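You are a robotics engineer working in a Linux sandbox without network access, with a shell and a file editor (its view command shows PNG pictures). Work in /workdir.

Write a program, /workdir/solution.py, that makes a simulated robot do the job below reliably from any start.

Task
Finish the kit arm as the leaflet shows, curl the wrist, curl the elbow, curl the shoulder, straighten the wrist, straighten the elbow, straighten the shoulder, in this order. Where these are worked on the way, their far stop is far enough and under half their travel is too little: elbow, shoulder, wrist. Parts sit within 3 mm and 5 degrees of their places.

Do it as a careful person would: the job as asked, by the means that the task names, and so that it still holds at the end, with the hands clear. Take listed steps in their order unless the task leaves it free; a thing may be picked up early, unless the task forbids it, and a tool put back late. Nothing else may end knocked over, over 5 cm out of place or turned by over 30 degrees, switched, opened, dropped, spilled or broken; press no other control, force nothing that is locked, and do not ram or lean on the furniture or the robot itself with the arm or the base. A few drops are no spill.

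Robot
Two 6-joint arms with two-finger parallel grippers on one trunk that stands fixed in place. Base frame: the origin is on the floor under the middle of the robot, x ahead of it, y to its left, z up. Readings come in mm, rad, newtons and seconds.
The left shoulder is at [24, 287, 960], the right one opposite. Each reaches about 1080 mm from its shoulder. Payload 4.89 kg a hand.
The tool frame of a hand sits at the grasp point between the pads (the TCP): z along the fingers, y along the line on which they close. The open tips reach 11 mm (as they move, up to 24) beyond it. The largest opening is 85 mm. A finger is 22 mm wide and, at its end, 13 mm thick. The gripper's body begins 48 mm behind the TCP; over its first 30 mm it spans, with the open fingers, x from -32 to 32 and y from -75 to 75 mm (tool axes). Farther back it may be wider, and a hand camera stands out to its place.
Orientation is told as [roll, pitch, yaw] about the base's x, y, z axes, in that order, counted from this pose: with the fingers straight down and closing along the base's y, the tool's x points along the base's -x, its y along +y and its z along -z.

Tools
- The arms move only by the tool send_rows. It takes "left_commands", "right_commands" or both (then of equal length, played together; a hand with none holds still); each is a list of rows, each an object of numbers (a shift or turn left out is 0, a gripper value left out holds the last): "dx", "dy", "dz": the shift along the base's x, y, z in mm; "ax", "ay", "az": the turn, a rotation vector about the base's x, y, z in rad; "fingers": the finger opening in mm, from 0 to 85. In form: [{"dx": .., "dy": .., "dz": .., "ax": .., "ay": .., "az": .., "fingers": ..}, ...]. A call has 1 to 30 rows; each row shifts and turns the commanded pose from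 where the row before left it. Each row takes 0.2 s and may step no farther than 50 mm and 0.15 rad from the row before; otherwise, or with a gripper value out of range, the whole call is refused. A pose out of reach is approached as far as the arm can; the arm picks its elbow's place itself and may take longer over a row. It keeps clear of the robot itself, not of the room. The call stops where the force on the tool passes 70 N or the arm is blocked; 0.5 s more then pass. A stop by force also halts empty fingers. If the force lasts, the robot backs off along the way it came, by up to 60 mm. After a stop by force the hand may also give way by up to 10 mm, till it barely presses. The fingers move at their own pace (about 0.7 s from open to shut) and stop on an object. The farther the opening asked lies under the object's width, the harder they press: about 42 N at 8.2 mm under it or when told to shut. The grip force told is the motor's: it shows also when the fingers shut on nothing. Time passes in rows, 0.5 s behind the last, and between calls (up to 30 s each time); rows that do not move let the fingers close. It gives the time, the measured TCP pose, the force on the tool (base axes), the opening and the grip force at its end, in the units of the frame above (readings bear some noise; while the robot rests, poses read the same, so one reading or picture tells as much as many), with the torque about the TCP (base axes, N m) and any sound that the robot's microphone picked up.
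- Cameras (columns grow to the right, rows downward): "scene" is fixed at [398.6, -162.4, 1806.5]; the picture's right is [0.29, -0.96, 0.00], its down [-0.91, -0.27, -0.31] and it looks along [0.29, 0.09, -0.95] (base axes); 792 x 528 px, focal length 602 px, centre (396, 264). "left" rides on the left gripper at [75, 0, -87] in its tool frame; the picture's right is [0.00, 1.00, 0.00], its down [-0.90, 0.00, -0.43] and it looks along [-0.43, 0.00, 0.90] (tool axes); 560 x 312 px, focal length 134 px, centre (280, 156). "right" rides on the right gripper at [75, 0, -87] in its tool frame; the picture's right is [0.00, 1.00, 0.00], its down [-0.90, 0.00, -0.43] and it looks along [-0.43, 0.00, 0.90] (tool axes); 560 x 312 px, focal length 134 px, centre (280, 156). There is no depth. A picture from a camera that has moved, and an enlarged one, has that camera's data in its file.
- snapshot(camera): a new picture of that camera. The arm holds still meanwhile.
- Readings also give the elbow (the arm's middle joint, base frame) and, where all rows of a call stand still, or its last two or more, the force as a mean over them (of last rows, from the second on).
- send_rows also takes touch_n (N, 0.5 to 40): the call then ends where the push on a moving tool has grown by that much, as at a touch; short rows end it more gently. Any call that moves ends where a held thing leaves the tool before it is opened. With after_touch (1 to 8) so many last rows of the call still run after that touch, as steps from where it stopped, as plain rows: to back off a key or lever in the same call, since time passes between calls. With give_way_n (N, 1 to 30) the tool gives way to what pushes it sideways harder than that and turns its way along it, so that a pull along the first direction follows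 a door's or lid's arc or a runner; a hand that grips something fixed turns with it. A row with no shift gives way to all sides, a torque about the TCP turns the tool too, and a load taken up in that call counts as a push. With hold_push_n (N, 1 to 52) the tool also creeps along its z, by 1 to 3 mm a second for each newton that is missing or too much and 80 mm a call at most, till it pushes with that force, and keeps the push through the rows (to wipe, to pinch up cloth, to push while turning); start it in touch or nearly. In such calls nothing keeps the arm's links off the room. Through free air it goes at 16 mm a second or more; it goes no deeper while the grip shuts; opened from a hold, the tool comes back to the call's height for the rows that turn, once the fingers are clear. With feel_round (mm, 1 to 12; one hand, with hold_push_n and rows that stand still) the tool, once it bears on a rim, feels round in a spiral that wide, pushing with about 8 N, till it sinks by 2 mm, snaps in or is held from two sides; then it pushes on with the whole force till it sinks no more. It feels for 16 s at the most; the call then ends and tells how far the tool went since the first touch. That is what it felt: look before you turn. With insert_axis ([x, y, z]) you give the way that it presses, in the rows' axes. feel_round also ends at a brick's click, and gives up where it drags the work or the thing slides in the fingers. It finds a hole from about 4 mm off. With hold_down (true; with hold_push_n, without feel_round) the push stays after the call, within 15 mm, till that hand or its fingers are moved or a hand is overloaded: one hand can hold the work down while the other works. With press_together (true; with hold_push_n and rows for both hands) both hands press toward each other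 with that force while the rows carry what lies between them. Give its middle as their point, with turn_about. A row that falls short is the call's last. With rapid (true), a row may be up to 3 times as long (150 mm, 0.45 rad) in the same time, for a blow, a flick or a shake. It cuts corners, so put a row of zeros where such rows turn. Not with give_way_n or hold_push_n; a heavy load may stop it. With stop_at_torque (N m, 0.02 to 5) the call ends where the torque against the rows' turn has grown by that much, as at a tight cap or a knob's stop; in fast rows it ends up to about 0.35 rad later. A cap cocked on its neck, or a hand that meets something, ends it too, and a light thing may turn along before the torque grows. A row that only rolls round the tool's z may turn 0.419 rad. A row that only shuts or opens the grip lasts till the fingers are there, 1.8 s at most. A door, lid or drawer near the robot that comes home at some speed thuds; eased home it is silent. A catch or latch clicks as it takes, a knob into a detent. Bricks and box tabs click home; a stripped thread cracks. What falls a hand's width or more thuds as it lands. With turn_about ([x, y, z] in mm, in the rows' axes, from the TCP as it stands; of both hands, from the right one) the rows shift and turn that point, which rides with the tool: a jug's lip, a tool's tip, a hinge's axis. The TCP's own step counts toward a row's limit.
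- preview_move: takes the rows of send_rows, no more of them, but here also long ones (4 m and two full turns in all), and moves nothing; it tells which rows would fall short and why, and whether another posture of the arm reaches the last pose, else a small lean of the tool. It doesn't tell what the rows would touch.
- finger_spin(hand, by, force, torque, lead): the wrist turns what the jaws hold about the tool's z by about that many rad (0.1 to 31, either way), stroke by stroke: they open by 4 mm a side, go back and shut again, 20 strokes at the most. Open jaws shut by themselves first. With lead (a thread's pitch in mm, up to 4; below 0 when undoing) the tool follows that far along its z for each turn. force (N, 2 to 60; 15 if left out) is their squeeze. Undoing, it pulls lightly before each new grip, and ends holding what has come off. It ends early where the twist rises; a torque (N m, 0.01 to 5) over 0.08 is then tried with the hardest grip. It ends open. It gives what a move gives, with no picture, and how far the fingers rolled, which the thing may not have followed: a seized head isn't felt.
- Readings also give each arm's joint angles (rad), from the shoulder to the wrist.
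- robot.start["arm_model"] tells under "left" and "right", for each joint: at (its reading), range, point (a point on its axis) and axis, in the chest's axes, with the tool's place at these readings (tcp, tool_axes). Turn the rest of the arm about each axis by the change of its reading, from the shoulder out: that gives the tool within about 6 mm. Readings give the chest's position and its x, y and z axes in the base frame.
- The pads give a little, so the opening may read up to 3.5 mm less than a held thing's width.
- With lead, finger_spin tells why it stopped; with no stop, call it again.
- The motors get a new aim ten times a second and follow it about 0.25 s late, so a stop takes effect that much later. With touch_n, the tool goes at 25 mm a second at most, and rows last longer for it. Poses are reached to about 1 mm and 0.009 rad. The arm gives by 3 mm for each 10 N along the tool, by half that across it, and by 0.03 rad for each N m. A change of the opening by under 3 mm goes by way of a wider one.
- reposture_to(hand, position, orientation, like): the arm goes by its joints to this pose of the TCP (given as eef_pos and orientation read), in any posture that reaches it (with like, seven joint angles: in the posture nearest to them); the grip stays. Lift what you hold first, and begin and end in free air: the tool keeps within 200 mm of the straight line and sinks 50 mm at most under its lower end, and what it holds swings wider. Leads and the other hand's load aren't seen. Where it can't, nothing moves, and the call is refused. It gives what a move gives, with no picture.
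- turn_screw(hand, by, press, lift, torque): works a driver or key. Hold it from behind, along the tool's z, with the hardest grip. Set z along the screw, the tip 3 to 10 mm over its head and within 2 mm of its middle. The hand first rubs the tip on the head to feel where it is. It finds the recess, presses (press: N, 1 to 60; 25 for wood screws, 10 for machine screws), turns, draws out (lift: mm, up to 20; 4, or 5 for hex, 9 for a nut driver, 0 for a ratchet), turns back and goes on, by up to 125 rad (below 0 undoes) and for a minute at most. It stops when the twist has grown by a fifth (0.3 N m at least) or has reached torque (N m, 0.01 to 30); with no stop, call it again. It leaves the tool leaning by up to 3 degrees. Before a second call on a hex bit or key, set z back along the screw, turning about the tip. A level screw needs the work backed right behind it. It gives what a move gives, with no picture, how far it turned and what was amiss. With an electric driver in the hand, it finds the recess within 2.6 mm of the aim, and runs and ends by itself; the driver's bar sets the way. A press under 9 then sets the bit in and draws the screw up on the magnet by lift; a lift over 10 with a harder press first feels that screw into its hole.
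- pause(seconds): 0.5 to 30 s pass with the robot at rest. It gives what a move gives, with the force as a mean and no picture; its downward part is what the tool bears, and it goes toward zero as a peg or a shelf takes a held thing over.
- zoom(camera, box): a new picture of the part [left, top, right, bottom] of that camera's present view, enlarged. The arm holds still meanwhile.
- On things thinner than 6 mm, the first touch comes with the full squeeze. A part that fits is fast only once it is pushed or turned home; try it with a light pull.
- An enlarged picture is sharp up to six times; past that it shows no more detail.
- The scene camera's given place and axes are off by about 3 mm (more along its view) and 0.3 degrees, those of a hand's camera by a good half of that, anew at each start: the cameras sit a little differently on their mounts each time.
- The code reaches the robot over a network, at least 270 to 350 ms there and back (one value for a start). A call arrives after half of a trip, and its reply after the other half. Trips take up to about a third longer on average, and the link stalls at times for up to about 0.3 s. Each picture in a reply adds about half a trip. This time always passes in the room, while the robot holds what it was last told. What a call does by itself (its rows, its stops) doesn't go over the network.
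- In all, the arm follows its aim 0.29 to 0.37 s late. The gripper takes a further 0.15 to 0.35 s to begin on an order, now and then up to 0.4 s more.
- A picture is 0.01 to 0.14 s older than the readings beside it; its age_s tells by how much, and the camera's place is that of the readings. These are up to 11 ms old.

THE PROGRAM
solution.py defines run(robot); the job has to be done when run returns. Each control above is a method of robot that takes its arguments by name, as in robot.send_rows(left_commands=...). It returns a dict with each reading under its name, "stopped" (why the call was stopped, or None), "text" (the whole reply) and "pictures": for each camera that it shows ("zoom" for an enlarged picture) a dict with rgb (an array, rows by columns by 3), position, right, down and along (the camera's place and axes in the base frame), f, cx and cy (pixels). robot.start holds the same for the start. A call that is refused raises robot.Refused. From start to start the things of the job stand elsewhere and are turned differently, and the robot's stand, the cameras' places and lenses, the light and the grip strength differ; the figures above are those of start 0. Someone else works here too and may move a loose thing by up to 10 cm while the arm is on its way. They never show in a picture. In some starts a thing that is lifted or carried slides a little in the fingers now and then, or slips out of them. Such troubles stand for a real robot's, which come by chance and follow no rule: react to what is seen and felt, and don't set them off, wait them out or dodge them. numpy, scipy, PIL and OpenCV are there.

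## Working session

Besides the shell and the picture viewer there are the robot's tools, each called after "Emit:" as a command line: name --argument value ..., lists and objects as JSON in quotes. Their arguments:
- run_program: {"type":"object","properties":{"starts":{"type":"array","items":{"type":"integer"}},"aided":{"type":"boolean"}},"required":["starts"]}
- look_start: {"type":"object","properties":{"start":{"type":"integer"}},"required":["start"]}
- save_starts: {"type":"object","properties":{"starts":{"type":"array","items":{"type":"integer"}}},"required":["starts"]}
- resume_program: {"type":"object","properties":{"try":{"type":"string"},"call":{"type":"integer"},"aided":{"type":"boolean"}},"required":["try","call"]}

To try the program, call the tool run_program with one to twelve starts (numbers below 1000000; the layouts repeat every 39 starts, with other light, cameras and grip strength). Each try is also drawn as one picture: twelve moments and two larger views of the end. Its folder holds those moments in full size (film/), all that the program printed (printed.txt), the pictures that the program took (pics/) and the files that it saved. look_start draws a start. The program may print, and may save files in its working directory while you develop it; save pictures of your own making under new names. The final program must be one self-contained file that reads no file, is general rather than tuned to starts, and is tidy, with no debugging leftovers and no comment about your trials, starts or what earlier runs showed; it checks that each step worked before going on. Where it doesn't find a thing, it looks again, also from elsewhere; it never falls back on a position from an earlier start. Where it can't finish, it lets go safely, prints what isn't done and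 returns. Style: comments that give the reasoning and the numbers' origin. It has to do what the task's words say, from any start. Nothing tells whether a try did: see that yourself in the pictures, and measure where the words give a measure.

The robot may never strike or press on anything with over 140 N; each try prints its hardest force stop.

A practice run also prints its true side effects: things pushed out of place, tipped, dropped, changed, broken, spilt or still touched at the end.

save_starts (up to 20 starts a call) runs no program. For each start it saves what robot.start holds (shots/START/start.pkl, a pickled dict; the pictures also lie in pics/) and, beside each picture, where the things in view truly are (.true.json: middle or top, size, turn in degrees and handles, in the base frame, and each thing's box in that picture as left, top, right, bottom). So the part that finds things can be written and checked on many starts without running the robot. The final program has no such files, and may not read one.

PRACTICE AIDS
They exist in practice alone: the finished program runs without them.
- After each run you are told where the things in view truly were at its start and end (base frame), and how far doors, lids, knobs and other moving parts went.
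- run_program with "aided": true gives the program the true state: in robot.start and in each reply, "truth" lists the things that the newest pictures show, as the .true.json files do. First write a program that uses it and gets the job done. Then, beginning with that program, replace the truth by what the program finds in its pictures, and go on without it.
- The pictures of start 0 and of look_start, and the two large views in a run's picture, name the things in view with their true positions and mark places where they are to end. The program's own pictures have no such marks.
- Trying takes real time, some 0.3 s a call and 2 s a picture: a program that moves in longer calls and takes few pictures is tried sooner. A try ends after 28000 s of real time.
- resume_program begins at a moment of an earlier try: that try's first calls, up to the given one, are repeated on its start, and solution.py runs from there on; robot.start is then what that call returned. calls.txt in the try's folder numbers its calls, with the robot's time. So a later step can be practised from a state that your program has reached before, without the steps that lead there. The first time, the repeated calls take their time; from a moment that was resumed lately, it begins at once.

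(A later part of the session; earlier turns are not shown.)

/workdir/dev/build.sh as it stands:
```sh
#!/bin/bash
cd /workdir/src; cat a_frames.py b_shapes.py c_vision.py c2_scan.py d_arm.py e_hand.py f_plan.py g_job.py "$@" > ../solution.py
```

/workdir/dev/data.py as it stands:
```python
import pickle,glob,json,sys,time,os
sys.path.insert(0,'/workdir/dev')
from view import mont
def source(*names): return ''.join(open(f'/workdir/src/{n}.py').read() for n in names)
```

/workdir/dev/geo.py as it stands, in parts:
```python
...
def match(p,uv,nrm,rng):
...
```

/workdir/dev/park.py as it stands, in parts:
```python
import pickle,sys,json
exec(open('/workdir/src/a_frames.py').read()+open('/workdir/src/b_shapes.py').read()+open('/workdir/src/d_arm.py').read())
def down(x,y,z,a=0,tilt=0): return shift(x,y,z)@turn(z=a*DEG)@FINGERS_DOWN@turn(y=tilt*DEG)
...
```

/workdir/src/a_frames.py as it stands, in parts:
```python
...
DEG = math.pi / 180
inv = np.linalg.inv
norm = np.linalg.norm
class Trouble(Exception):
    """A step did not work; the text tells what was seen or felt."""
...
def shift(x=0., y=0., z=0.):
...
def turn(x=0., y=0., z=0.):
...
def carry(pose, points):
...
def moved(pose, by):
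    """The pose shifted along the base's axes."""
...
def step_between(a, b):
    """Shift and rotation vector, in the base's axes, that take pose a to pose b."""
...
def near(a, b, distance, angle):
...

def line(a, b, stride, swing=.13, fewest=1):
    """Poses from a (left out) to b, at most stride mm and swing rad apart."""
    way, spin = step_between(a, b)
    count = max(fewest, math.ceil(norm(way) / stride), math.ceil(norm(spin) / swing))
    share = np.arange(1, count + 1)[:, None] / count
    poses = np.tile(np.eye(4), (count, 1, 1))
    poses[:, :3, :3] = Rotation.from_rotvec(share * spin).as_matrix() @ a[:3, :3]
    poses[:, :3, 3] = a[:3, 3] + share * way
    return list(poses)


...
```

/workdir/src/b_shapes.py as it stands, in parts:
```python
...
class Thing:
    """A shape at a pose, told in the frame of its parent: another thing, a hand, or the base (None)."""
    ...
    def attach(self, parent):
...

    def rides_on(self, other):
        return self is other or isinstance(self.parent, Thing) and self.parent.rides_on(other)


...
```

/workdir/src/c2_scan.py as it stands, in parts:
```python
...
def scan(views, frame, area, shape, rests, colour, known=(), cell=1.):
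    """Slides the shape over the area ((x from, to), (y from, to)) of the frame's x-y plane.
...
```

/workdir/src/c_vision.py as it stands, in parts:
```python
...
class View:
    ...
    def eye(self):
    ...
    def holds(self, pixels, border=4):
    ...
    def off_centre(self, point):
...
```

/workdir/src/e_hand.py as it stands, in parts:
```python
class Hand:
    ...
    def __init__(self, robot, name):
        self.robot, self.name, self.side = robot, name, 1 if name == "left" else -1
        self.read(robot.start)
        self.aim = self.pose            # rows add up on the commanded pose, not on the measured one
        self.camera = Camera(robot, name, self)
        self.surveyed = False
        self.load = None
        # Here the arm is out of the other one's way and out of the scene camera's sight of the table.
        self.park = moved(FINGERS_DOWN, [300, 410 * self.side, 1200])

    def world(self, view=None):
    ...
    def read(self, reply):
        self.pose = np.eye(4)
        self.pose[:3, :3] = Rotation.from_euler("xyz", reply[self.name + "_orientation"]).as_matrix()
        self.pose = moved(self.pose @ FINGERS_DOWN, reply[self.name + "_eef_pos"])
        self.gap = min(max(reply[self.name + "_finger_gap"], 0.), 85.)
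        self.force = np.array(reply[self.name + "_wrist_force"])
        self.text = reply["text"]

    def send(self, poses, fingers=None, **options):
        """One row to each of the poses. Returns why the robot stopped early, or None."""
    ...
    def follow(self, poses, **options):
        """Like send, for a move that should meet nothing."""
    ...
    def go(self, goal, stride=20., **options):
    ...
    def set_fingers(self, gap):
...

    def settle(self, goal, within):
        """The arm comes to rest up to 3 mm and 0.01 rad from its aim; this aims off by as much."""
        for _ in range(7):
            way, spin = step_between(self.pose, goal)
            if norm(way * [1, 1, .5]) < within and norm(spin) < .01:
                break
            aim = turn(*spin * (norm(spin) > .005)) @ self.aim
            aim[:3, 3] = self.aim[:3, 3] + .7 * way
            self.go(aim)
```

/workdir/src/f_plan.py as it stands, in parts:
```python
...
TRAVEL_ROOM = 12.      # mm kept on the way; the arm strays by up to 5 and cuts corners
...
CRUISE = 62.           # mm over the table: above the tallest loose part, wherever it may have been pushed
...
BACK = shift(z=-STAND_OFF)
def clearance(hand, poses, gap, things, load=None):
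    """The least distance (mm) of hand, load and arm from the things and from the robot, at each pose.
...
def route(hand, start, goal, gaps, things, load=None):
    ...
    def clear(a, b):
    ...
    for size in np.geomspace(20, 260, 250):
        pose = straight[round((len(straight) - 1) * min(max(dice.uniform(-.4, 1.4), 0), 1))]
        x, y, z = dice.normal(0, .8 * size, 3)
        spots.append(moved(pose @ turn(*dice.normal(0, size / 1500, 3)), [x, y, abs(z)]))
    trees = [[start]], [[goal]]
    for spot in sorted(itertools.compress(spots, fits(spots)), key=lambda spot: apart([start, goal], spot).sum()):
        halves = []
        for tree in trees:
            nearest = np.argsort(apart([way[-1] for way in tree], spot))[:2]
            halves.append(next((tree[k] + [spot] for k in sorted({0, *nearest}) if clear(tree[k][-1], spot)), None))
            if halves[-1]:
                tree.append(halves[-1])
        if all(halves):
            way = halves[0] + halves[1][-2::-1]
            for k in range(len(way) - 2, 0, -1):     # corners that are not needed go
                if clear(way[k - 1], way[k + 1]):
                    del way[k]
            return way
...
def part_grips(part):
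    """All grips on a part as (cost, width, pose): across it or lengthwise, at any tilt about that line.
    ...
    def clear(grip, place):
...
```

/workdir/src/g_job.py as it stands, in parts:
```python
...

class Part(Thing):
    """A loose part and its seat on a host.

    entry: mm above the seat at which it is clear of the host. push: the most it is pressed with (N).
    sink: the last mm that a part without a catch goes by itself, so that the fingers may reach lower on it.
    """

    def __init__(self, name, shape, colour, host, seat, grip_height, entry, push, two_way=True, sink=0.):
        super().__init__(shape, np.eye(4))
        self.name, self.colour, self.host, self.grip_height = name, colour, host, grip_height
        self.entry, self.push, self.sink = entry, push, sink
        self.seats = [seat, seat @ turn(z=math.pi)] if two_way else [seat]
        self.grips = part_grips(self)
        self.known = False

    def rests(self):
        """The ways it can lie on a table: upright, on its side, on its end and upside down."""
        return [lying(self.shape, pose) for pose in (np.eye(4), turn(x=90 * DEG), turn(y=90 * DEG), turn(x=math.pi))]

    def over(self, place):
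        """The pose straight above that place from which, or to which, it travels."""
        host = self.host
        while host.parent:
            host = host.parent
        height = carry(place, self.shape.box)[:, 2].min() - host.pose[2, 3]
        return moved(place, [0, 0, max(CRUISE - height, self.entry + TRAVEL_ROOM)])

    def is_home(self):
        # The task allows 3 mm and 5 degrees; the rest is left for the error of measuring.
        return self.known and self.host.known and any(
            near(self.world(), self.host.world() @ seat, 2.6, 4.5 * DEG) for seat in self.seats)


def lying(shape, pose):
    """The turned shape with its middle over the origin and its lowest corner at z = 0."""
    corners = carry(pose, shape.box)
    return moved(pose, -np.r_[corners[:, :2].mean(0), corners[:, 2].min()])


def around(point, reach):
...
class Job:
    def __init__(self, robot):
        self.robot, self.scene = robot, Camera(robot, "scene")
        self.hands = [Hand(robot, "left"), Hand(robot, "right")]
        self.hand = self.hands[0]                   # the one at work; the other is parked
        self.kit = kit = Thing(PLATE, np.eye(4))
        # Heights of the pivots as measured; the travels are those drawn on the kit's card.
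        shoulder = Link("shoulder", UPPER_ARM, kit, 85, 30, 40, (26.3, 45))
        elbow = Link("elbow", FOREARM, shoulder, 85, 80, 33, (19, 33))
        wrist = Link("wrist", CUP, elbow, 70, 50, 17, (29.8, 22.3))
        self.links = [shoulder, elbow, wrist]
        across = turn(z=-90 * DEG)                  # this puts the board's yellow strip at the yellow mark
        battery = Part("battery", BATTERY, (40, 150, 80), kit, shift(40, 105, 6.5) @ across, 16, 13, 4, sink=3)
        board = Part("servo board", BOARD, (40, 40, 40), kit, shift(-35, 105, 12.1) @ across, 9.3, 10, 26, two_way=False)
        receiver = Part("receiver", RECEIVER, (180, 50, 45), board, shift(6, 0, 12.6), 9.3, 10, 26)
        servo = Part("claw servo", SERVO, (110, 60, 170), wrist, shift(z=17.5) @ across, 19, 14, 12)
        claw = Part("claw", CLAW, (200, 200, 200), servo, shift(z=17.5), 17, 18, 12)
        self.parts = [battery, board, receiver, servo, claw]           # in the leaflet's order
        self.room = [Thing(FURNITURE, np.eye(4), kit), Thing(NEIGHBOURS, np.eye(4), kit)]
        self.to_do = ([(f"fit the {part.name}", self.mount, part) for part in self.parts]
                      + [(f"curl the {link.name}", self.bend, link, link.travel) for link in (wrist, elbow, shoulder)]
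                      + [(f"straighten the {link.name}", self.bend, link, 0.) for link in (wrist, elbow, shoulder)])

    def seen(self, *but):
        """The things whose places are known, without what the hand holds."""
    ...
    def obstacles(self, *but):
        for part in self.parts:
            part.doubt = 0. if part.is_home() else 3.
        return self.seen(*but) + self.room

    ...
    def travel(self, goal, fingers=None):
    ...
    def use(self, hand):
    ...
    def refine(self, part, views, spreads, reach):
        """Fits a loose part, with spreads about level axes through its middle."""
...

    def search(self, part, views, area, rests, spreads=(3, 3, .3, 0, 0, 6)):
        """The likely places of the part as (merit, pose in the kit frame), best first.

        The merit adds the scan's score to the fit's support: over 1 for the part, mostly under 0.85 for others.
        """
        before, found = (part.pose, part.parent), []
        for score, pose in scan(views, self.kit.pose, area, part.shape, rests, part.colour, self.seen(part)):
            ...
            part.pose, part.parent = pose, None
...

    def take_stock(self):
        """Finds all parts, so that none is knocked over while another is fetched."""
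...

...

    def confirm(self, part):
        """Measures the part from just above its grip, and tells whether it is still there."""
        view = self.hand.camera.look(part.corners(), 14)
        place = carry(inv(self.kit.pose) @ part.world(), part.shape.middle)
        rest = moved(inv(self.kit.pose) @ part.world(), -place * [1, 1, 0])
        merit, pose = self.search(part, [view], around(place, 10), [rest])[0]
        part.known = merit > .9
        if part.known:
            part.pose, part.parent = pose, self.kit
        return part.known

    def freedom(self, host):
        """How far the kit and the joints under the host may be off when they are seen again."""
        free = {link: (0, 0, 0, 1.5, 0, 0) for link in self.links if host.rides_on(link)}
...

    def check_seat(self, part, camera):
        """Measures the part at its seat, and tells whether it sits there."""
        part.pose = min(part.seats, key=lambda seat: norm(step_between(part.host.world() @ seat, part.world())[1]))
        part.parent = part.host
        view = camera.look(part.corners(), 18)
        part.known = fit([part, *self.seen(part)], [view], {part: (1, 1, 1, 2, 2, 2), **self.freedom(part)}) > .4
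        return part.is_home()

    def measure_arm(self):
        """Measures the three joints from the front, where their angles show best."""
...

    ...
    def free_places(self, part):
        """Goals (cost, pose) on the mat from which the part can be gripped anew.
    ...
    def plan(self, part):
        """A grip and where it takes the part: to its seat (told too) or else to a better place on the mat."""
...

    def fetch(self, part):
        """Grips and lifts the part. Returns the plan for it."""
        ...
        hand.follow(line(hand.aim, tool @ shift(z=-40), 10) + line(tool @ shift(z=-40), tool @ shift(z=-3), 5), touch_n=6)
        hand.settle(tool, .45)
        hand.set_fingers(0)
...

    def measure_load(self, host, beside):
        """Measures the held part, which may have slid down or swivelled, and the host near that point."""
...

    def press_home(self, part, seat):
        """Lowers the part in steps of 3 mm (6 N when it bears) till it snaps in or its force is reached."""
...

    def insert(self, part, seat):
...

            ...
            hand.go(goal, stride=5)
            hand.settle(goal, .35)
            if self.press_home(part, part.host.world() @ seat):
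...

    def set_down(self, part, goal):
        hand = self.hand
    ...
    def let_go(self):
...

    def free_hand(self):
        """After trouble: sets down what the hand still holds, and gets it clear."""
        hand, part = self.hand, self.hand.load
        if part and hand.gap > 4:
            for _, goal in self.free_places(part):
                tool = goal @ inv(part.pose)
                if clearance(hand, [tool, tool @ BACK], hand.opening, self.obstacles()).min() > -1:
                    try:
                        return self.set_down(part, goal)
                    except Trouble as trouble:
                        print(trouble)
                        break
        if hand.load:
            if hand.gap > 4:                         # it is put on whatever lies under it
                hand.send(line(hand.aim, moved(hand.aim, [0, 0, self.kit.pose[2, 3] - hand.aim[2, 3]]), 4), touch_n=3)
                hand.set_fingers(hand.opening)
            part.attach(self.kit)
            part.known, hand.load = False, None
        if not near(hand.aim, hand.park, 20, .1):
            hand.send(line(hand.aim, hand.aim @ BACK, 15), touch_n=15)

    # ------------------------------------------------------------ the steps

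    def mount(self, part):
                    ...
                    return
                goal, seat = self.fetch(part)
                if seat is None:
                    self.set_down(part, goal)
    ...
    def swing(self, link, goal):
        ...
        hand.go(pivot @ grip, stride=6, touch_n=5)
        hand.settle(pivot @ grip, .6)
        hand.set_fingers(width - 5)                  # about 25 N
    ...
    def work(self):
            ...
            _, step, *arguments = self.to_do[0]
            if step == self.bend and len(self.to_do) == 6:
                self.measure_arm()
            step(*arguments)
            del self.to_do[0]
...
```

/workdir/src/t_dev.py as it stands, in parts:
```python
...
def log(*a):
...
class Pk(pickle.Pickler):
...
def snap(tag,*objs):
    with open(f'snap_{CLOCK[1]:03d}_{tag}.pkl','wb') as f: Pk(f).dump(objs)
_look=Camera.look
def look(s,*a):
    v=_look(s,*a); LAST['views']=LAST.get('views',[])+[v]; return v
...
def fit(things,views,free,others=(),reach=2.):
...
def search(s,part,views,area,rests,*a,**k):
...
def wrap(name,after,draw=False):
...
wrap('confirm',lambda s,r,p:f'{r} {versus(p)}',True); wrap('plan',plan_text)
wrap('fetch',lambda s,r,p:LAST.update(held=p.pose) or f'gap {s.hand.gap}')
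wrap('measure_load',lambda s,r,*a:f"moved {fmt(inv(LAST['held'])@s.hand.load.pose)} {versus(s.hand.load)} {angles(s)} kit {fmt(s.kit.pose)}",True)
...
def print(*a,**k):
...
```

```bash
cd /workdir; ls runs; ls runs/015_start2 | head -30; cat dev/ov.py; ls dev
```

```text
002_start0
004_start12
005_start12
006_start12
007_start12
008_start12
009_start12
010_start12
011_start12
011_start51
012_start51
013_start0
013_start1
013_start10
013_start11
013_start2
013_start3
013_start4
013_start5
013_start6
013_start7
013_start8
013_start9
014_start7
015_start2
calls.txt
film
film.png
log.txt
ov_000.jpg
ov_001.jpg
ov_002.jpg
ov_003.jpg
ov_004.jpg
ov_005.jpg
ov_006.jpg
ov_007.jpg
ov_008.jpg
ov_009.jpg
ov_010.jpg
ov_011.jpg
ov_012.jpg
ov_013.jpg
ov_014.jpg
ov_015.jpg
ov_016.jpg
ov_017.jpg
ov_018.jpg
ov_019.jpg
ov_020.jpg
ov_021.jpg
ov_022.jpg
ov_023.jpg
ov_024.jpg
ov_025.jpg
import sys,glob,cv2,numpy as np
sys.path.insert(0,'/workdir/dev')
from view import mont
d=glob.glob(f'/workdir/runs/{sys.argv[1]}*')[0]
fs=sorted(glob.glob(d+'/ov_*.jpg'))
if len(sys.argv)>2 and sys.argv[2]!='all': fs=[fs[i] for i in eval(sys.argv[2]) if i<len(fs)]
cols=int(sys.argv[3]) if len(sys.argv)>3 else 3
ims=[cv2.imread(f)[...,::-1] for f in fs]
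ims=[cv2.resize(i,(840,int(840*i.shape[0]/i.shape[1])))[:560] if i.shape[1]!=840 else i for i in ims]
mont(ims,cols,'/tmp/v.png',float(sys.argv[4]) if len(sys.argv)>4 else min(1,2000/840/cols))
base.py
build.sh
d1.py
d2.py
d3.py
d4.py
data.py
e1.py
e2.py
e3.py
e4.py
e5.py
g1.py
g2.py
g3.py
g4.py
g5.py
g6.py
g7.py
g8.py
g9.py
geo.py
kin.py
lg.sh
ortho.py
ov.py
park.py
pp.py
s1.py
s2.py
s3.py
s4.py
sim.py
view.py
```

```bash
cd /workdir; python - <<'E'
import glob,cv2
import numpy as np
fs=sorted(glob.glob('runs/015_start2/ov_*.jpg'))
ims=[cv2.imread(f)[:28,:420] for f in fs]
rows=[np.hstack(ims[i:i+4]) for i in range(0,92,4)]
cv2.imwrite('/tmp/v.png',np.vstack(rows))
E
```

```text
(no output)
```

View /tmp/v.png

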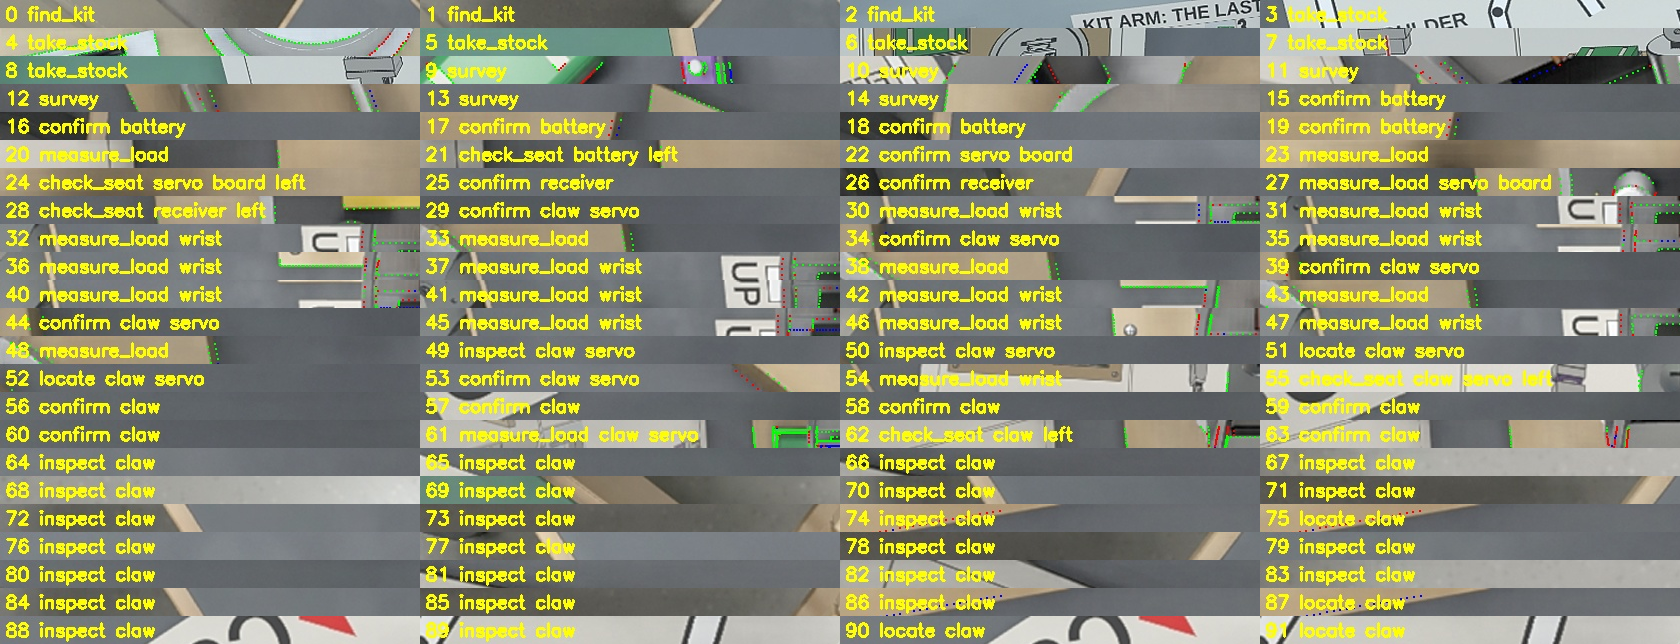

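```bash
cd /workdir; python dev/ov.py 015 "[30,54,55,61,62,63]" 2
```

```text
(no output)
```

View /tmp/v.png

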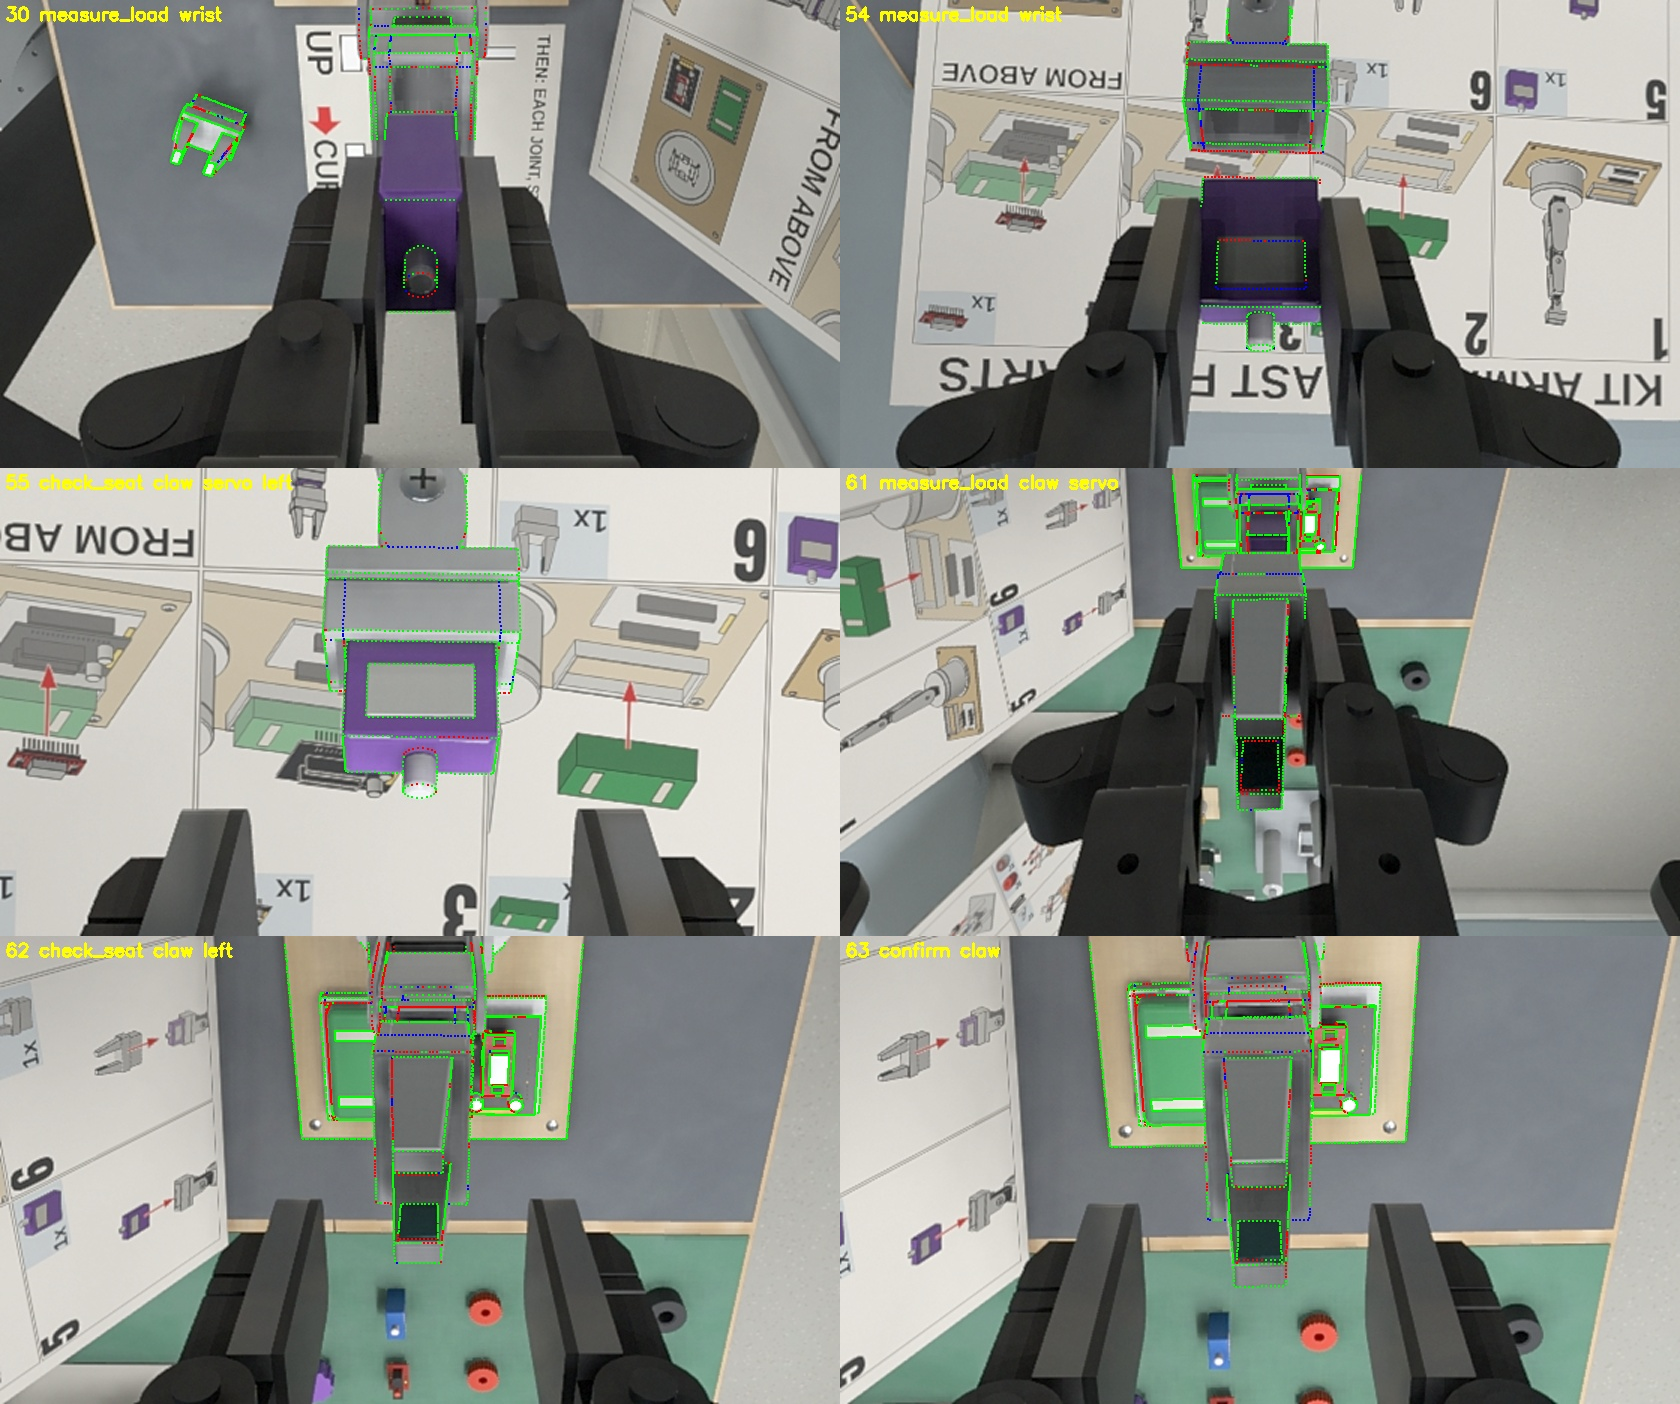

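```bash
cd /workdir; cp -r src src_bak1; python - <<'E'
import re
def sub(f,a,b,n=1):
    s=open(f).read(); assert s.count(a)>=1,(f,a); assert n!=1 or s.count(a)==1,(f,a,s.count(a)); open(f,'w').write(s.replace(a,b))
H='src/e_hand.py'; G='src/g_job.py'; P='src/f_plan.py'; T='src/t_dev.py'
sub(H,'''        self.read(robot.start)
''','''        self.snapped = False            # whether a catch was heard since this was last cleared
        self.read(robot.start)
''')
sub(H,'''        self.load = None
''','''        self.load, self.opening = None, 85.          # the part it holds, and the gap that lets it go
''')
sub(H,'''        self.text = reply["text"]
''','''        self.snapped |= "snap" in reply["text"].partition("heard")[2]
''')
sub(H,'''        """The arm comes to rest up to 3 mm and 0.01 rad from its aim; this aims off by as much."""
        for _ in range(7):
            way, spin = step_between(self.pose, goal)
            if norm(way * [1, 1, .5]) < within and norm(spin) < .01:
                break
''','''        """The arm comes to rest up to 3 mm and 0.01 rad from its aim; this aims off by as much.

        Each move brings a new error of some 0.5 mm, so it is no use to ask for less.
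        """
        for _ in range(5):
            way, spin = step_between(self.pose, goal)
            if abs(way).max() < .6 and norm(spin) < .012:
                break
''')
sub(H,'def settle(self, goal, within):','def settle(self, goal):')
sub(G,'hand.settle(tool, .45)','hand.settle(tool)')
sub(G,'hand.settle(goal, .35)','hand.settle(goal)')
sub(G,'hand.settle(pivot @ grip, .6)','hand.settle(pivot @ grip)')
s=open(G).read()
a=s.index('class Part(Thing):'); b=s.index('def lying(')
s=s[:a]+'''class Part(Thing):
    """A loose part and its seat on a host.

    entry: mm above the seat at which it is clear of the host. push: the most it is pressed with (N).
    spare: how far (mm) the fingers should be free to go on past the seat, so that they do not bear on the
    host before the catch takes. Below 0 there is no catch, and the part sinks so far by itself.
    """

    def __init__(self, name, shape, colour, host, seat, grip_height, entry, push, spare, two_way=True):
        super().__init__(shape, np.eye(4))
        self.name, self.colour, self.host, self.grip_height = name, colour, host, grip_height
        self.entry, self.push, self.spare = entry, push, spare
        self.looks = [np.eye(4), turn(z=math.pi)] if two_way else [np.eye(4)]     # turns that change nothing
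        self.seats = [seat @ same for same in self.looks]
        self.grips = part_grips(self)
        self.known = self.fast = False

    def rests(self):
        """The ways it can lie on a table: upright, on its side, on its end and upside down."""
        return [lying(self.shape, pose) for pose in (np.eye(4), turn(x=90 * DEG), turn(y=90 * DEG), turn(x=math.pi))]

    def in_seat(self):
        # The task allows 3 mm and 5 degrees; the rest is left for the error of measuring.
        return self.known and any(near(self.world(), self.host.world() @ seat, 2.6, 4.5 * DEG) for seat in self.seats)

    def is_home(self):
        return self.in_seat() and (self.fast or self.spare < 0)


'''+s[b:]
open(G,'w').write(s)
sub(G,'16, 13, 4, sink=3)','16, 13, 4, -3)')
sub(G,'9.3, 10, 26, two_way=False)','9.3, 10, 26, 2, False)')
sub(G,'shift(6, 0, 12.6), 9.3, 10, 26)','shift(6, 0, 12.6), 9.3, 10, 26, 0)')
sub(G,'@ across, 19, 14, 12)','@ across, 21, 14, 14, 3)')
sub(G,'shift(z=17.5), 17, 18, 12)','shift(z=17.5), 17, 18, 14, 3)')
E
grep -n "over(\|sink" src/[a-g]*.py
```

```text
src/f_plan.py:150:                (grip.width, line(pose, part.over(place) @ grip.pose, 8))))
src/f_plan.py:156:        ends = part.over(here) @ grip.pose, part.over(goal) @ grip.pose
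src/g_job.py:32:    host before the catch takes. Below 0 there is no catch, and the part sinks so far by itself.
src/g_job.py:182:    def cover(self, camera, area):
src/g_job.py:211:        views = self.cover(self.scene, MAT)
src/g_job.py:225:            yield self.cover(self.stand_before([*area.mean(1), 0], 400), area), area
src/g_job.py:227:            yield self.cover(self.stand_before([-50, y, 0], 480, heading), TABLE), TABLE
src/g_job.py:229:        yield self.cover(self.scene, TABLE), TABLE
src/g_job.py:321:        seats = [(0, part.host.world() @ seat @ shift(z=part.sink)) for seat in part.seats]
src/g_job.py:351:        hand.go(part.over(part.world()) @ inv(part.pose), stride=10)
src/g_job.py:372:        lowest, height = part.sink or -8, part.entry
src/g_job.py:380:        if part.sink:
src/g_job.py:381:            return height < part.sink + 2.5
src/g_job.py:396:        self.travel(part.over(part.host.world() @ seat @ shift(z=part.sink)) @ inv(part.pose))
src/g_job.py:401:            if clearance(hand, [above(part.entry), above(part.sink + 2)], hand.gap, self.obstacles()[:-1]).min() < -1:
src/g_job.py:416:        self.travel(part.over(goal) @ inv(part.pose))
```

```bash
cd /workdir; cat > /tmp/edit.py <<'E'
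def sub(f,a,b,n=1):
    s=open(f).read(); assert s.count(a)>=1,(f,a); assert n!=1 or s.count(a)==1,(f,a,s.count(a)); open(f,'w').write(s.replace(a,b))
def block(f,start,end,new):
    s=open(f).read(); a=s.index(start); b=s.index(end,a+1) if end else len(s); open(f,'w').write(s[:a]+new+s[b:])
A='/workdir/src/a_frames.py'; B='/workdir/src/b_shapes.py'; C='/workdir/src/c_vision.py'; S='/workdir/src/c2_scan.py'; D='/workdir/src/d_arm.py'
H='/workdir/src/e_hand.py'; G='/workdir/src/g_job.py'; P='/workdir/src/f_plan.py'; T='/workdir/src/t_dev.py'
E
cp /tmp/edit.py dev/edit.py; python - <<'E'
import sys; sys.path.insert(0,'/workdir/dev')
from edit import *
sub(B,'''    def rides_on(self, other):''','''    def root(self):
        return self.parent.root() if self.parent else self

    def rides_on(self, other):''')
sub(G,'''    def in_seat(self):''','''    def over(self, place):
        """The pose straight above that place from which, or to which, it travels."""
        height = carry(inv(self.host.root().pose) @ place, self.shape.box)[:, 2].min()
        return moved(place, [0, 0, max(CRUISE - height, self.entry + TRAVEL_ROOM)])

    def in_seat(self):''')
sub(G,'self.looks = [np.eye(4), turn(z=math.pi)] if two_way else [np.eye(4)]     # turns that change nothing\n        self.seats = [seat @ same for same in self.looks]',
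 'self.alike = [np.eye(4), turn(z=math.pi)] if two_way else [np.eye(4)]     # turns that change nothing\n        self.seats = [seat @ same for same in self.alike]')
sub(G,'''            part.doubt = 0. if part.is_home() else 3.
        return self.seen(*but) + self.room''','''            part.doubt = 0. if part.in_seat() else 3.
        # A part that is missing may yet sit on top of the kit's arm, in the way of the hands.
        ghosts = [Thing(part.shape, part.seats[0], part.host) for part in self.parts
                  if not part.known and part.host.rides_on(self.links[0])]
        return self.seen(*but) + ghosts + self.room''')
block(G,'    def search(self','    def take_stock','''    def search(self, part, views, area, rests, spreads=(3, 3, .3, 0, 0, 6), floor=0.):
        """The likely places of the part as (merit, pose in the kit frame), best first.

        The merit adds the scan's score to the fit's support: over 1 for the part, mostly under 0.85 for others.
        """
        before, found = (part.pose, part.parent), []
        frame = self.kit.pose @ shift(z=floor)
        for score, pose in scan(views, frame, area, part.shape, rests, part.colour, self.seen(part)):
            view = min(views, key=lambda view: view.off_centre(carry(pose, part.shape.middle)))
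            part.pose, part.parent = pose, None
            found.append((score + self.refine(part, [view], spreads, 3), part.pose))
        part.pose, part.parent = before
        return sorted(found, key=lambda match: -match[0])

''')
block(G,'    def confirm(self','    def freedom','''    def confirm(self, part):
        """Measures the part from just above its grip, and tells whether it is still there."""
        view = self.hand.camera.look(part.corners(), 14)
        before = inv(self.kit.pose) @ part.world()
        corners = carry(before, part.shape.box)
        area, floor = around(corners.mean(0), 10), corners[:, 2].min()
        merit, pose = self.search(part, [view], area, [lying(part.shape, before)], floor=floor)[0]
        part.known = merit > .9
        if part.known:
            part.pose, part.parent = nearest([pose @ same for same in part.alike], before), self.kit
        return part.known

''')
block(G,'    def check_seat(self','    def measure_arm','''    def check_seat(self, part, camera):
        """Measures the part at its seat, and tells whether it is home. A catch leaves it no play."""
        part.pose, part.parent = nearest(part.seats, inv(part.host.world()) @ part.world()), part.host
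        play = {} if part.fast else {part: (1, 1, 1, 2, 2, 2)}
        view = camera.look(part.corners(), 18)
        part.known = fit([part, *self.seen(part)], [view], {**play, **self.freedom(part)}) > .3
        return part.is_home()

''')
sub(A,'''def line(a, b''','''def nearest(poses, other):
    """That one of the poses which is turned least from the other."""
    return min(poses, key=lambda pose: norm(step_between(pose, other)[1]))


def line(a, b''')
sub(P,'nearest = np.argsort(','closest = np.argsort('); sub(P,'sorted({0, *nearest})','sorted({0, *closest})')
sub(G,'shift(z=part.sink)) for seat in part.seats]','shift(z=-part.spare)) for seat in part.seats]')
block(G,'    def fetch(self','    def measure_load','''    def approach(self, part):
        """Brings the open hand before a grip on the part, and returns the plan for it."""
        for _ in range(5):
            grip, goal, seat = self.plan(part)
            planned = part.world()
            self.use(grip.hand)
            if near(planned, part.world(), 2, 4 * DEG):      # a hand's first survey may move the kit
                self.travel(planned @ grip.pose @ BACK, grip.opening)
                if not self.confirm(part):
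                    raise Trouble(f"the {part.name} is no longer where it was")
                if near(planned, part.world(), 2.5, 5 * DEG):
                    return grip, goal, seat
        raise Trouble(f"the {part.name} looks different each time")

    def pick_up(self, part, grip):
        hand, tool = self.hand, part.world() @ grip.pose
        part.known = False                           # till it is safely in the hand
        hand.follow(line(hand.aim, tool @ shift(z=-40), 10) + line(tool @ shift(z=-40), tool @ shift(z=-3), 5), touch_n=6)
        hand.settle(tool)
        hand.set_fingers(0)
        if abs(hand.gap - grip.width) > 3:           # the pads give a little
            hand.set_fingers(grip.opening)
            raise Trouble(f"the fingers did not close on the {part.name}")
        # The pads square and centre the part; along them it stays where the hand met it.
        part.pose, part.parent = moved(inv(grip.pose), (inv(hand.pose) @ tool)[:3, 3] * [1, 0, 1]), hand
        part.known, hand.load, hand.opening = True, part, grip.opening
        seated = part.in_seat()
        stopped = hand.send(line(hand.aim, part.over(part.world()) @ inv(part.pose), 5), touch_n=8)
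        part.fast = bool(stopped) and seated and hand.holds()         # it withstands a light pull
        if stopped:
            self.let_go()
            part.known = part.fast
            raise Trouble(f"the {part.name} did not come up")

''')
block(G,'    def press_home(self','    def set_down','''    def press(self, part, seat):
        """Lowers the part in steps of 3 mm (6 N when it bears) till it snaps in or its force is reached.

        Returns how high over its seat it has stayed.
        """
        hand = self.hand
        up, tare, lowest = seat[:3, 2], hand.force, -8 if part.spare >= 0 else -part.spare
        height = (inv(seat) @ part.world())[2, 3]
        for _ in range(14):
            hand.send(line(hand.aim, moved(hand.aim, -min(3, height - lowest) * up), 1.5))
            push, height = (hand.force - tare) @ up, (inv(seat) @ part.world())[2, 3]
            if hand.snapped or push > part.push or height < lowest + .5:
                break
        hand.send([moved(hand.aim, max(push - 2, 0) / 2 * up)])       # the arm gives 1 mm for 2 N
        return height

    def press_home(self, part, seat):
        """Tells whether the part went home."""
        hand = self.hand
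        hand.snapped = False
        height = self.press(part, seat)
        if part.spare < 0:
            return height < 2.5 - part.spare
        if not hand.snapped and height < 4:          # the finger tips may bear on the host: grip higher up
            part.attach(part.host)
            hand.set_fingers(hand.gap + 5)
            hand.send([moved(hand.aim, 2 * seat[:3, 2])])
            hand.set_fingers(0)
            part.attach(hand)
            self.press(part, seat)
        part.fast = hand.snapped
        return part.fast

    def insert(self, part, seat):
        hand = self.hand

        def above(height):
            return part.host.world() @ seat @ shift(z=height) @ inv(part.pose)

        self.travel(part.over(part.host.world() @ seat @ shift(z=-part.spare)) @ inv(part.pose))
        hand.go(above(part.entry + TRAVEL_ROOM), stride=10)
        # What the camera tells least well lies along the tool's x, so further tries go aside that way.
        for aside in 0, 2, -2:
            self.measure_load(part.host, (part.host.world() @ seat)[:3, 3])
            if clearance(hand, [above(part.entry), above(5)], hand.gap, self.obstacles()[:-1]).min() < -1:
                raise Trouble(f"the {part.name} has turned too far in the fingers")
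            goal = moved(above(part.entry), aside * hand.pose[:3, 0] * [1, 1, 0])
            hand.go(goal, stride=5)
            hand.settle(goal)
            if self.press_home(part, part.host.world() @ seat):
                self.let_go()
                if not self.check_seat(part, hand.camera):
                    raise Trouble(f"the {part.name} does not sit in its place")
                return
            hand.go(above(part.entry + TRAVEL_ROOM), stride=4)
        raise Trouble(f"the {part.name} does not go in")

''')
sub(G,'''                goal, seat = self.fetch(part)
''','''                grip, goal, seat = self.approach(part)
                self.pick_up(part, grip)
''')
sub(H,'''    def settle(self''','''    def holds(self):
        """Whether anything is left between the fingers once they have had time to shut."""
        self.set_fingers(0)
        return self.gap > 4

    def settle(self''')
block(G,'    def free_hand','    # ------------------------------------------------------------ the steps','''    def free_hand(self):
        """After trouble: sets down what the hand still holds, and gets it clear."""
        hand, part = self.hand, self.hand.load
        if part and hand.holds():
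            for _, goal in self.free_places(part):
                tool = goal @ inv(part.pose)
                if clearance(hand, [tool, tool @ BACK], hand.opening, self.obstacles()).min() > -1:
                    try:
                        return self.set_down(part, goal)
                    except Trouble as trouble:
                        print(trouble)
                        break
        if hand.load:
            if hand.holds():                         # it is put on whatever lies under it
                hand.send(line(hand.aim, moved(hand.aim, [0, 0, self.kit.pose[2, 3] - hand.aim[2, 3]]), 4), touch_n=3)
                hand.set_fingers(hand.opening)
            part.attach(self.kit)
            part.known, hand.load = False, None
        if clearance(hand, hand.aim, hand.gap, self.obstacles())[0] < 2 * TRAVEL_ROOM:
            hand.send(line(hand.aim, hand.aim @ BACK, 15), touch_n=15)

''')
sub(G,'''        self.to_do = ([(f"fit the {part.name}", self.mount, part) for part in self.parts]
''','''        self.to_do = ([(f"fit the {part.name}", self.mount, part) for part in self.parts]
                      + [("check the finished arm", self.measure_arm)]
''')
sub(G,'''            if step == self.bend and len(self.to_do) == 6:
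                self.measure_arm()
''','')
sub(T,"wrap('fetch',lambda s,r,p:LAST","wrap('approach',lambda *a:''); wrap('press',lambda s,r,*a:f'{r:.1f} snapped {s.hand.snapped}')\nwrap('pick_up',lambda s,r,p,g:LAST")
sub(T,"""    with open(f'snap_{CLOCK[1]:03d}_{tag}.pkl','wb') as f: Pk(f).dump(objs)""","""    try:
        with open(f'snap_{CLOCK[1]:03d}_{tag}.pkl','wb') as f: Pk(f).dump(objs)
    except Exception as e: log('snap failed',repr(e)[:100])""")
E
sed -n 1,200p dev/sim.py
```

```text
"""offline planner test: perfect robot, vision replaced by truth"""
import pickle,sys,json,time,warnings
warnings.simplefilter('ignore')
sys.path.insert(0,'/workdir/dev')
from data import source
exec(source('a_frames','b_shapes','c_vision','c2_scan','d_arm','e_hand','f_plan','g_job'))
NAMES=['green battery pack','black servo board','red receiver stick','purple claw servo','white claw']
def load(k):
    s=pickle.load(open(f'/workdir/shots/{k}/start.pkl','rb')); t={}
    import glob
    for f in glob.glob(f'/workdir/shots/{k}/pics/*.true.json'):
        for x in json.load(open(f))['things']: t[x['name']]=x
    return s,t
class Fake:
    class Refused(Exception): pass
    def __init__(s,start):
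        s.start=start; s.r=dict(start); s.t=0; s.calls=0; s.job=None; s.minroom=9
    def send_rows(s,left_commands=None,right_commands=None,**o):
        n='left' if left_commands else 'right'; rows=left_commands or right_commands
        assert len(rows)<=30
        R=Rotation.from_euler('xyz',s.r[n+'_orientation']); p=np.array(s.r[n+'_eef_pos'],float); r=dict(s.r); qs=[]
        for w in rows:
            d=np.array([w['dx'],w['dy'],w['dz']]); a=np.array([w['ax'],w['ay'],w['az']])
            assert norm(d)<=50 and norm(a)<=.15,(d,a)
            p=p+d; R=Rotation.from_rotvec(a)*R
            T=np.eye(4); T[:3,:3]=R.as_matrix(); T=moved(T@FINGERS_DOWN,p); qs.append(posture(1 if n=='left' else -1,T)[0][0])
            if 'fingers' in w: r[n+'_finger_gap']=max(w['fingers'],s.job.width)
            s.t+=max(.2,norm(d)/25 if 'touch_n' in o else 0)
        qs=np.array(qs)
        if joint_room(qs).min()<-.05: print('  !! joint limit',[f.name for f in __import__('traceback').extract_stack()][-7:-1],joint_room(qs).round(2),joint_room(qs).min(),qs[joint_room(qs).argmin()].round(2))
        if len(qs)>1 and abs(np.diff(qs,axis=0)).max()>.45: print('  !! joint jump',abs(np.diff(qs,axis=0)).max(0).round(2))
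        s.t+=1; s.calls+=1
        r[n+'_eef_pos']=p; r[n+'_orientation']=R.as_euler('xyz'); r['stopped']=None; r['text']=''; s.r=r; return r
class SJob(Job):
    def find_kit(s):
        sh=s.truth['shoulder']; s.kit.pose=shift(*sh['pivot'][:2],742)@turn(z=math.atan2(sh['axis'][1],sh['axis'][0])); s.park_both()
    def take_stock(s):
        for p,n in zip(s.parts,NAMES):
            t=s.truth[n]; p.pose=shift(*t['centre'][:2],742)@turn(z=t['yaw']*DEG); p.attach(s.kit); p.known=True
    def survey(s):
        for distance, heading in (300, 0), (190, 70 * DEG), (190, -70 * DEG):
            s.stand_before([-10, 85, 10], distance, heading, hands=[s.hand])
        s.hand.surveyed=True
    def confirm(s,p): return True
    def measure_load(s,*a): pass
    def press_home(s,part,seat):
        s.hand.go(seat@inv(part.pose)); return True
    def check_seat(s,part,cam):
        part.attach(part.host); return part.is_home()
    def measure_arm(s):
        riders = [thing for thing in s.seen() if thing.rides_on(s.links[0])]
        points = np.vstack([thing.corners() for thing in riders])
        middle = carry(inv(s.kit.pose), (points.min(0) + points.max(0)) / 2)
        s.stand_before(middle, 300, lean=45 * DEG)
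    def plan(s,part):
        r=Job.plan(s,part); g=r[0]; s.width=g.width
        tl=[round(math.degrees(math.acos(np.clip(-(T@g.pose)[2,2],-1,1)))) for T in (part.world(),r[1])]
        hold=(inv(g.pose)@shift(z=part.grip_height))[:3,3]
        e=f"{part.name}:{g.hand.name[0]} w{g.width:.0f} t{tl} h{tip_reach(g.width)-hold[2]:.0f}/{hold[0]:.0f}{' REGRIP' if r[2] is None else ''}"
        if e not in s.log[-1:]: s.log.append(e)
        return r
    def set_down(s,part,goal):
        s.travel(part.over(goal)@inv(part.pose)); s.hand.go(goal@inv(part.pose)); s.let_go()
_route=route
def route(*a):
    t=time.time(); r=_route(*a); t=time.time()-t
    if not r or t>8: print(f'  route {t:.1f}s',r and [T[:3,3].round().tolist() for T in r],'' if r else [T[:3,3].round().tolist() for T in a[1:3]])
    return r
_pb=plan_bend
def plan_bend(hands,link,goal,things):
    r=_pb(hands,link,goal,things)
    if r: JOB.width=r[0].width
    if r: JOB.log.append(f"{link.name[:2]}:{r[0].hand.name[0]} w{r[0].width:.0f} {r[1]/DEG:.0f}")
    return r
if __name__=='__main__':
  for k in eval(sys.argv[1]):
    st,t=load(k); rb=Fake(st); JOB=j=SJob(rb); rb.job=j; j.truth=t; j.log=[]; j.width=0; t0=time.time()
    print('==',k,t['shoulder']['pivot'],t['shoulder']['axis'])
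    try: j.work()
    except (Trouble,KeyError) as e: print('  FAILED',repr(e))
    print('  ','; '.join(j.log)); print(f'   robot {rb.t:.0f}s calls {rb.calls} cpu {time.time()-t0:.0f}')
```

```bash
cd /workdir; sed -i 's/s.hand.go(seat@inv(part.pose)); return True/s.hand.go(seat@inv(part.pose)); part.fast=part.spare>=0; return True/' dev/sim.py; (python dev/sim.py "[2,4,10]" > /tmp/a.txt 2>&1 & python dev/sim.py "[11,16,0]" > /tmp/b.txt 2>&1; wait); cat /tmp/a.txt /tmp/b.txt; dev/build.sh t_dev.py
```

```text
== 2 [642.0, -6.0, 827.0] [0.71, -0.71, 0.0]
   battery:l w37 t[10, 10] h7/0; servo board:l w46 t[10, 10] h5/0; receiver:l w16 t[0, 0] h2/0; claw servo:l w12 t[0, 0] h7/0; claw:l w19 t[0, 0] h12/0; wr:l w30 50; el:l w19 80; sh:l w26 30; wr:l w22 0; el:l w33 0; sh:l w26 0
   robot 280s calls 110 cpu 39
== 4 [819.0, -112.0, 827.0] [0.71, -0.71, 0.0]
   battery:l w37 t[10, 10] h12/0 REGRIP; battery:l w68 t[30, 30] h4/7; servo board:l w60 t[10, 10] h5/0; receiver:l w36 t[10, 10] h5/6; claw servo:r w12 t[0, 0] h7/0; claw:r w19 t[0, 0] h12/0; wr:l w30 50; el:l w19 80; sh:l w26 30; wr:r w22 0; el:r w33 0; sh:r w26 0
   robot 349s calls 126 cpu 52
== 10 [508.0, 50.0, 827.0] [1.0, 0.0, 0.0]
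   battery:l w37 t[0, 0] h9/0; servo board:l w46 t[0, 0] h7/0; receiver:l w16 t[0, 0] h2/0; claw servo:r w12 t[0, 0] h7/0; claw:r w19 t[0, 0] h12/0; wr:r w30 44; wr:r w22 50; el:r w33 80; sh:r w45 30; wr:r w22 0; el:r w33 0; sh:l w26 0
   robot 326s calls 121 cpu 49
== 11 [819.0, -41.0, 827.0] [0.71, -0.71, 0.0]
   battery:l w68 t[20, 20] h5/6; servo board:l w46 t[20, 20] h5/0 REGRIP; servo board:l w46 t[0, 0] h7/0; receiver:l w16 t[0, 0] h2/0; claw servo:r w12 t[10, 10] h5/0; claw:r w19 t[10, 10] h12/0; wr:l w30 50; el:l w19 80; sh:l w26 30; wr:l w22 0; el:r w33 0; sh:r w26 0
   robot 355s calls 128 cpu 48
== 16 [819.0, -41.0, 827.0] [0.71, -0.71, 0.0]
   battery:l w68 t[20, 20] h5/6; servo board:l w46 t[0, 0] h7/0; receiver:l w16 t[0, 0] h2/0; claw servo:l w23 t[20, 20] h5/6; claw:l w34 t[20, 20] h12/0; wr:l w30 50; el:l w19 80; sh:l w26 30; wr:l w22 0; el:r w33 0; sh:r w26 0
   robot 308s calls 117 cpu 40
== 0 [808.0, -50.0, 827.0] [1.0, 0.0, 0.0]
   battery:l w37 t[10, 10] h7/-0; servo board:l w60 t[20, 20] h2/-9; receiver:l w16 t[0, 0] h2/-0; claw servo:r w12 t[10, 10] h5/0; claw:r w19 t[10, 10] h7/-0; wr:r w30 50; el:r w19 80; sh:r w26 30; wr:r w22 0; el:r w33 0; sh:r w26 0
   robot 308s calls 115 cpu 45
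```

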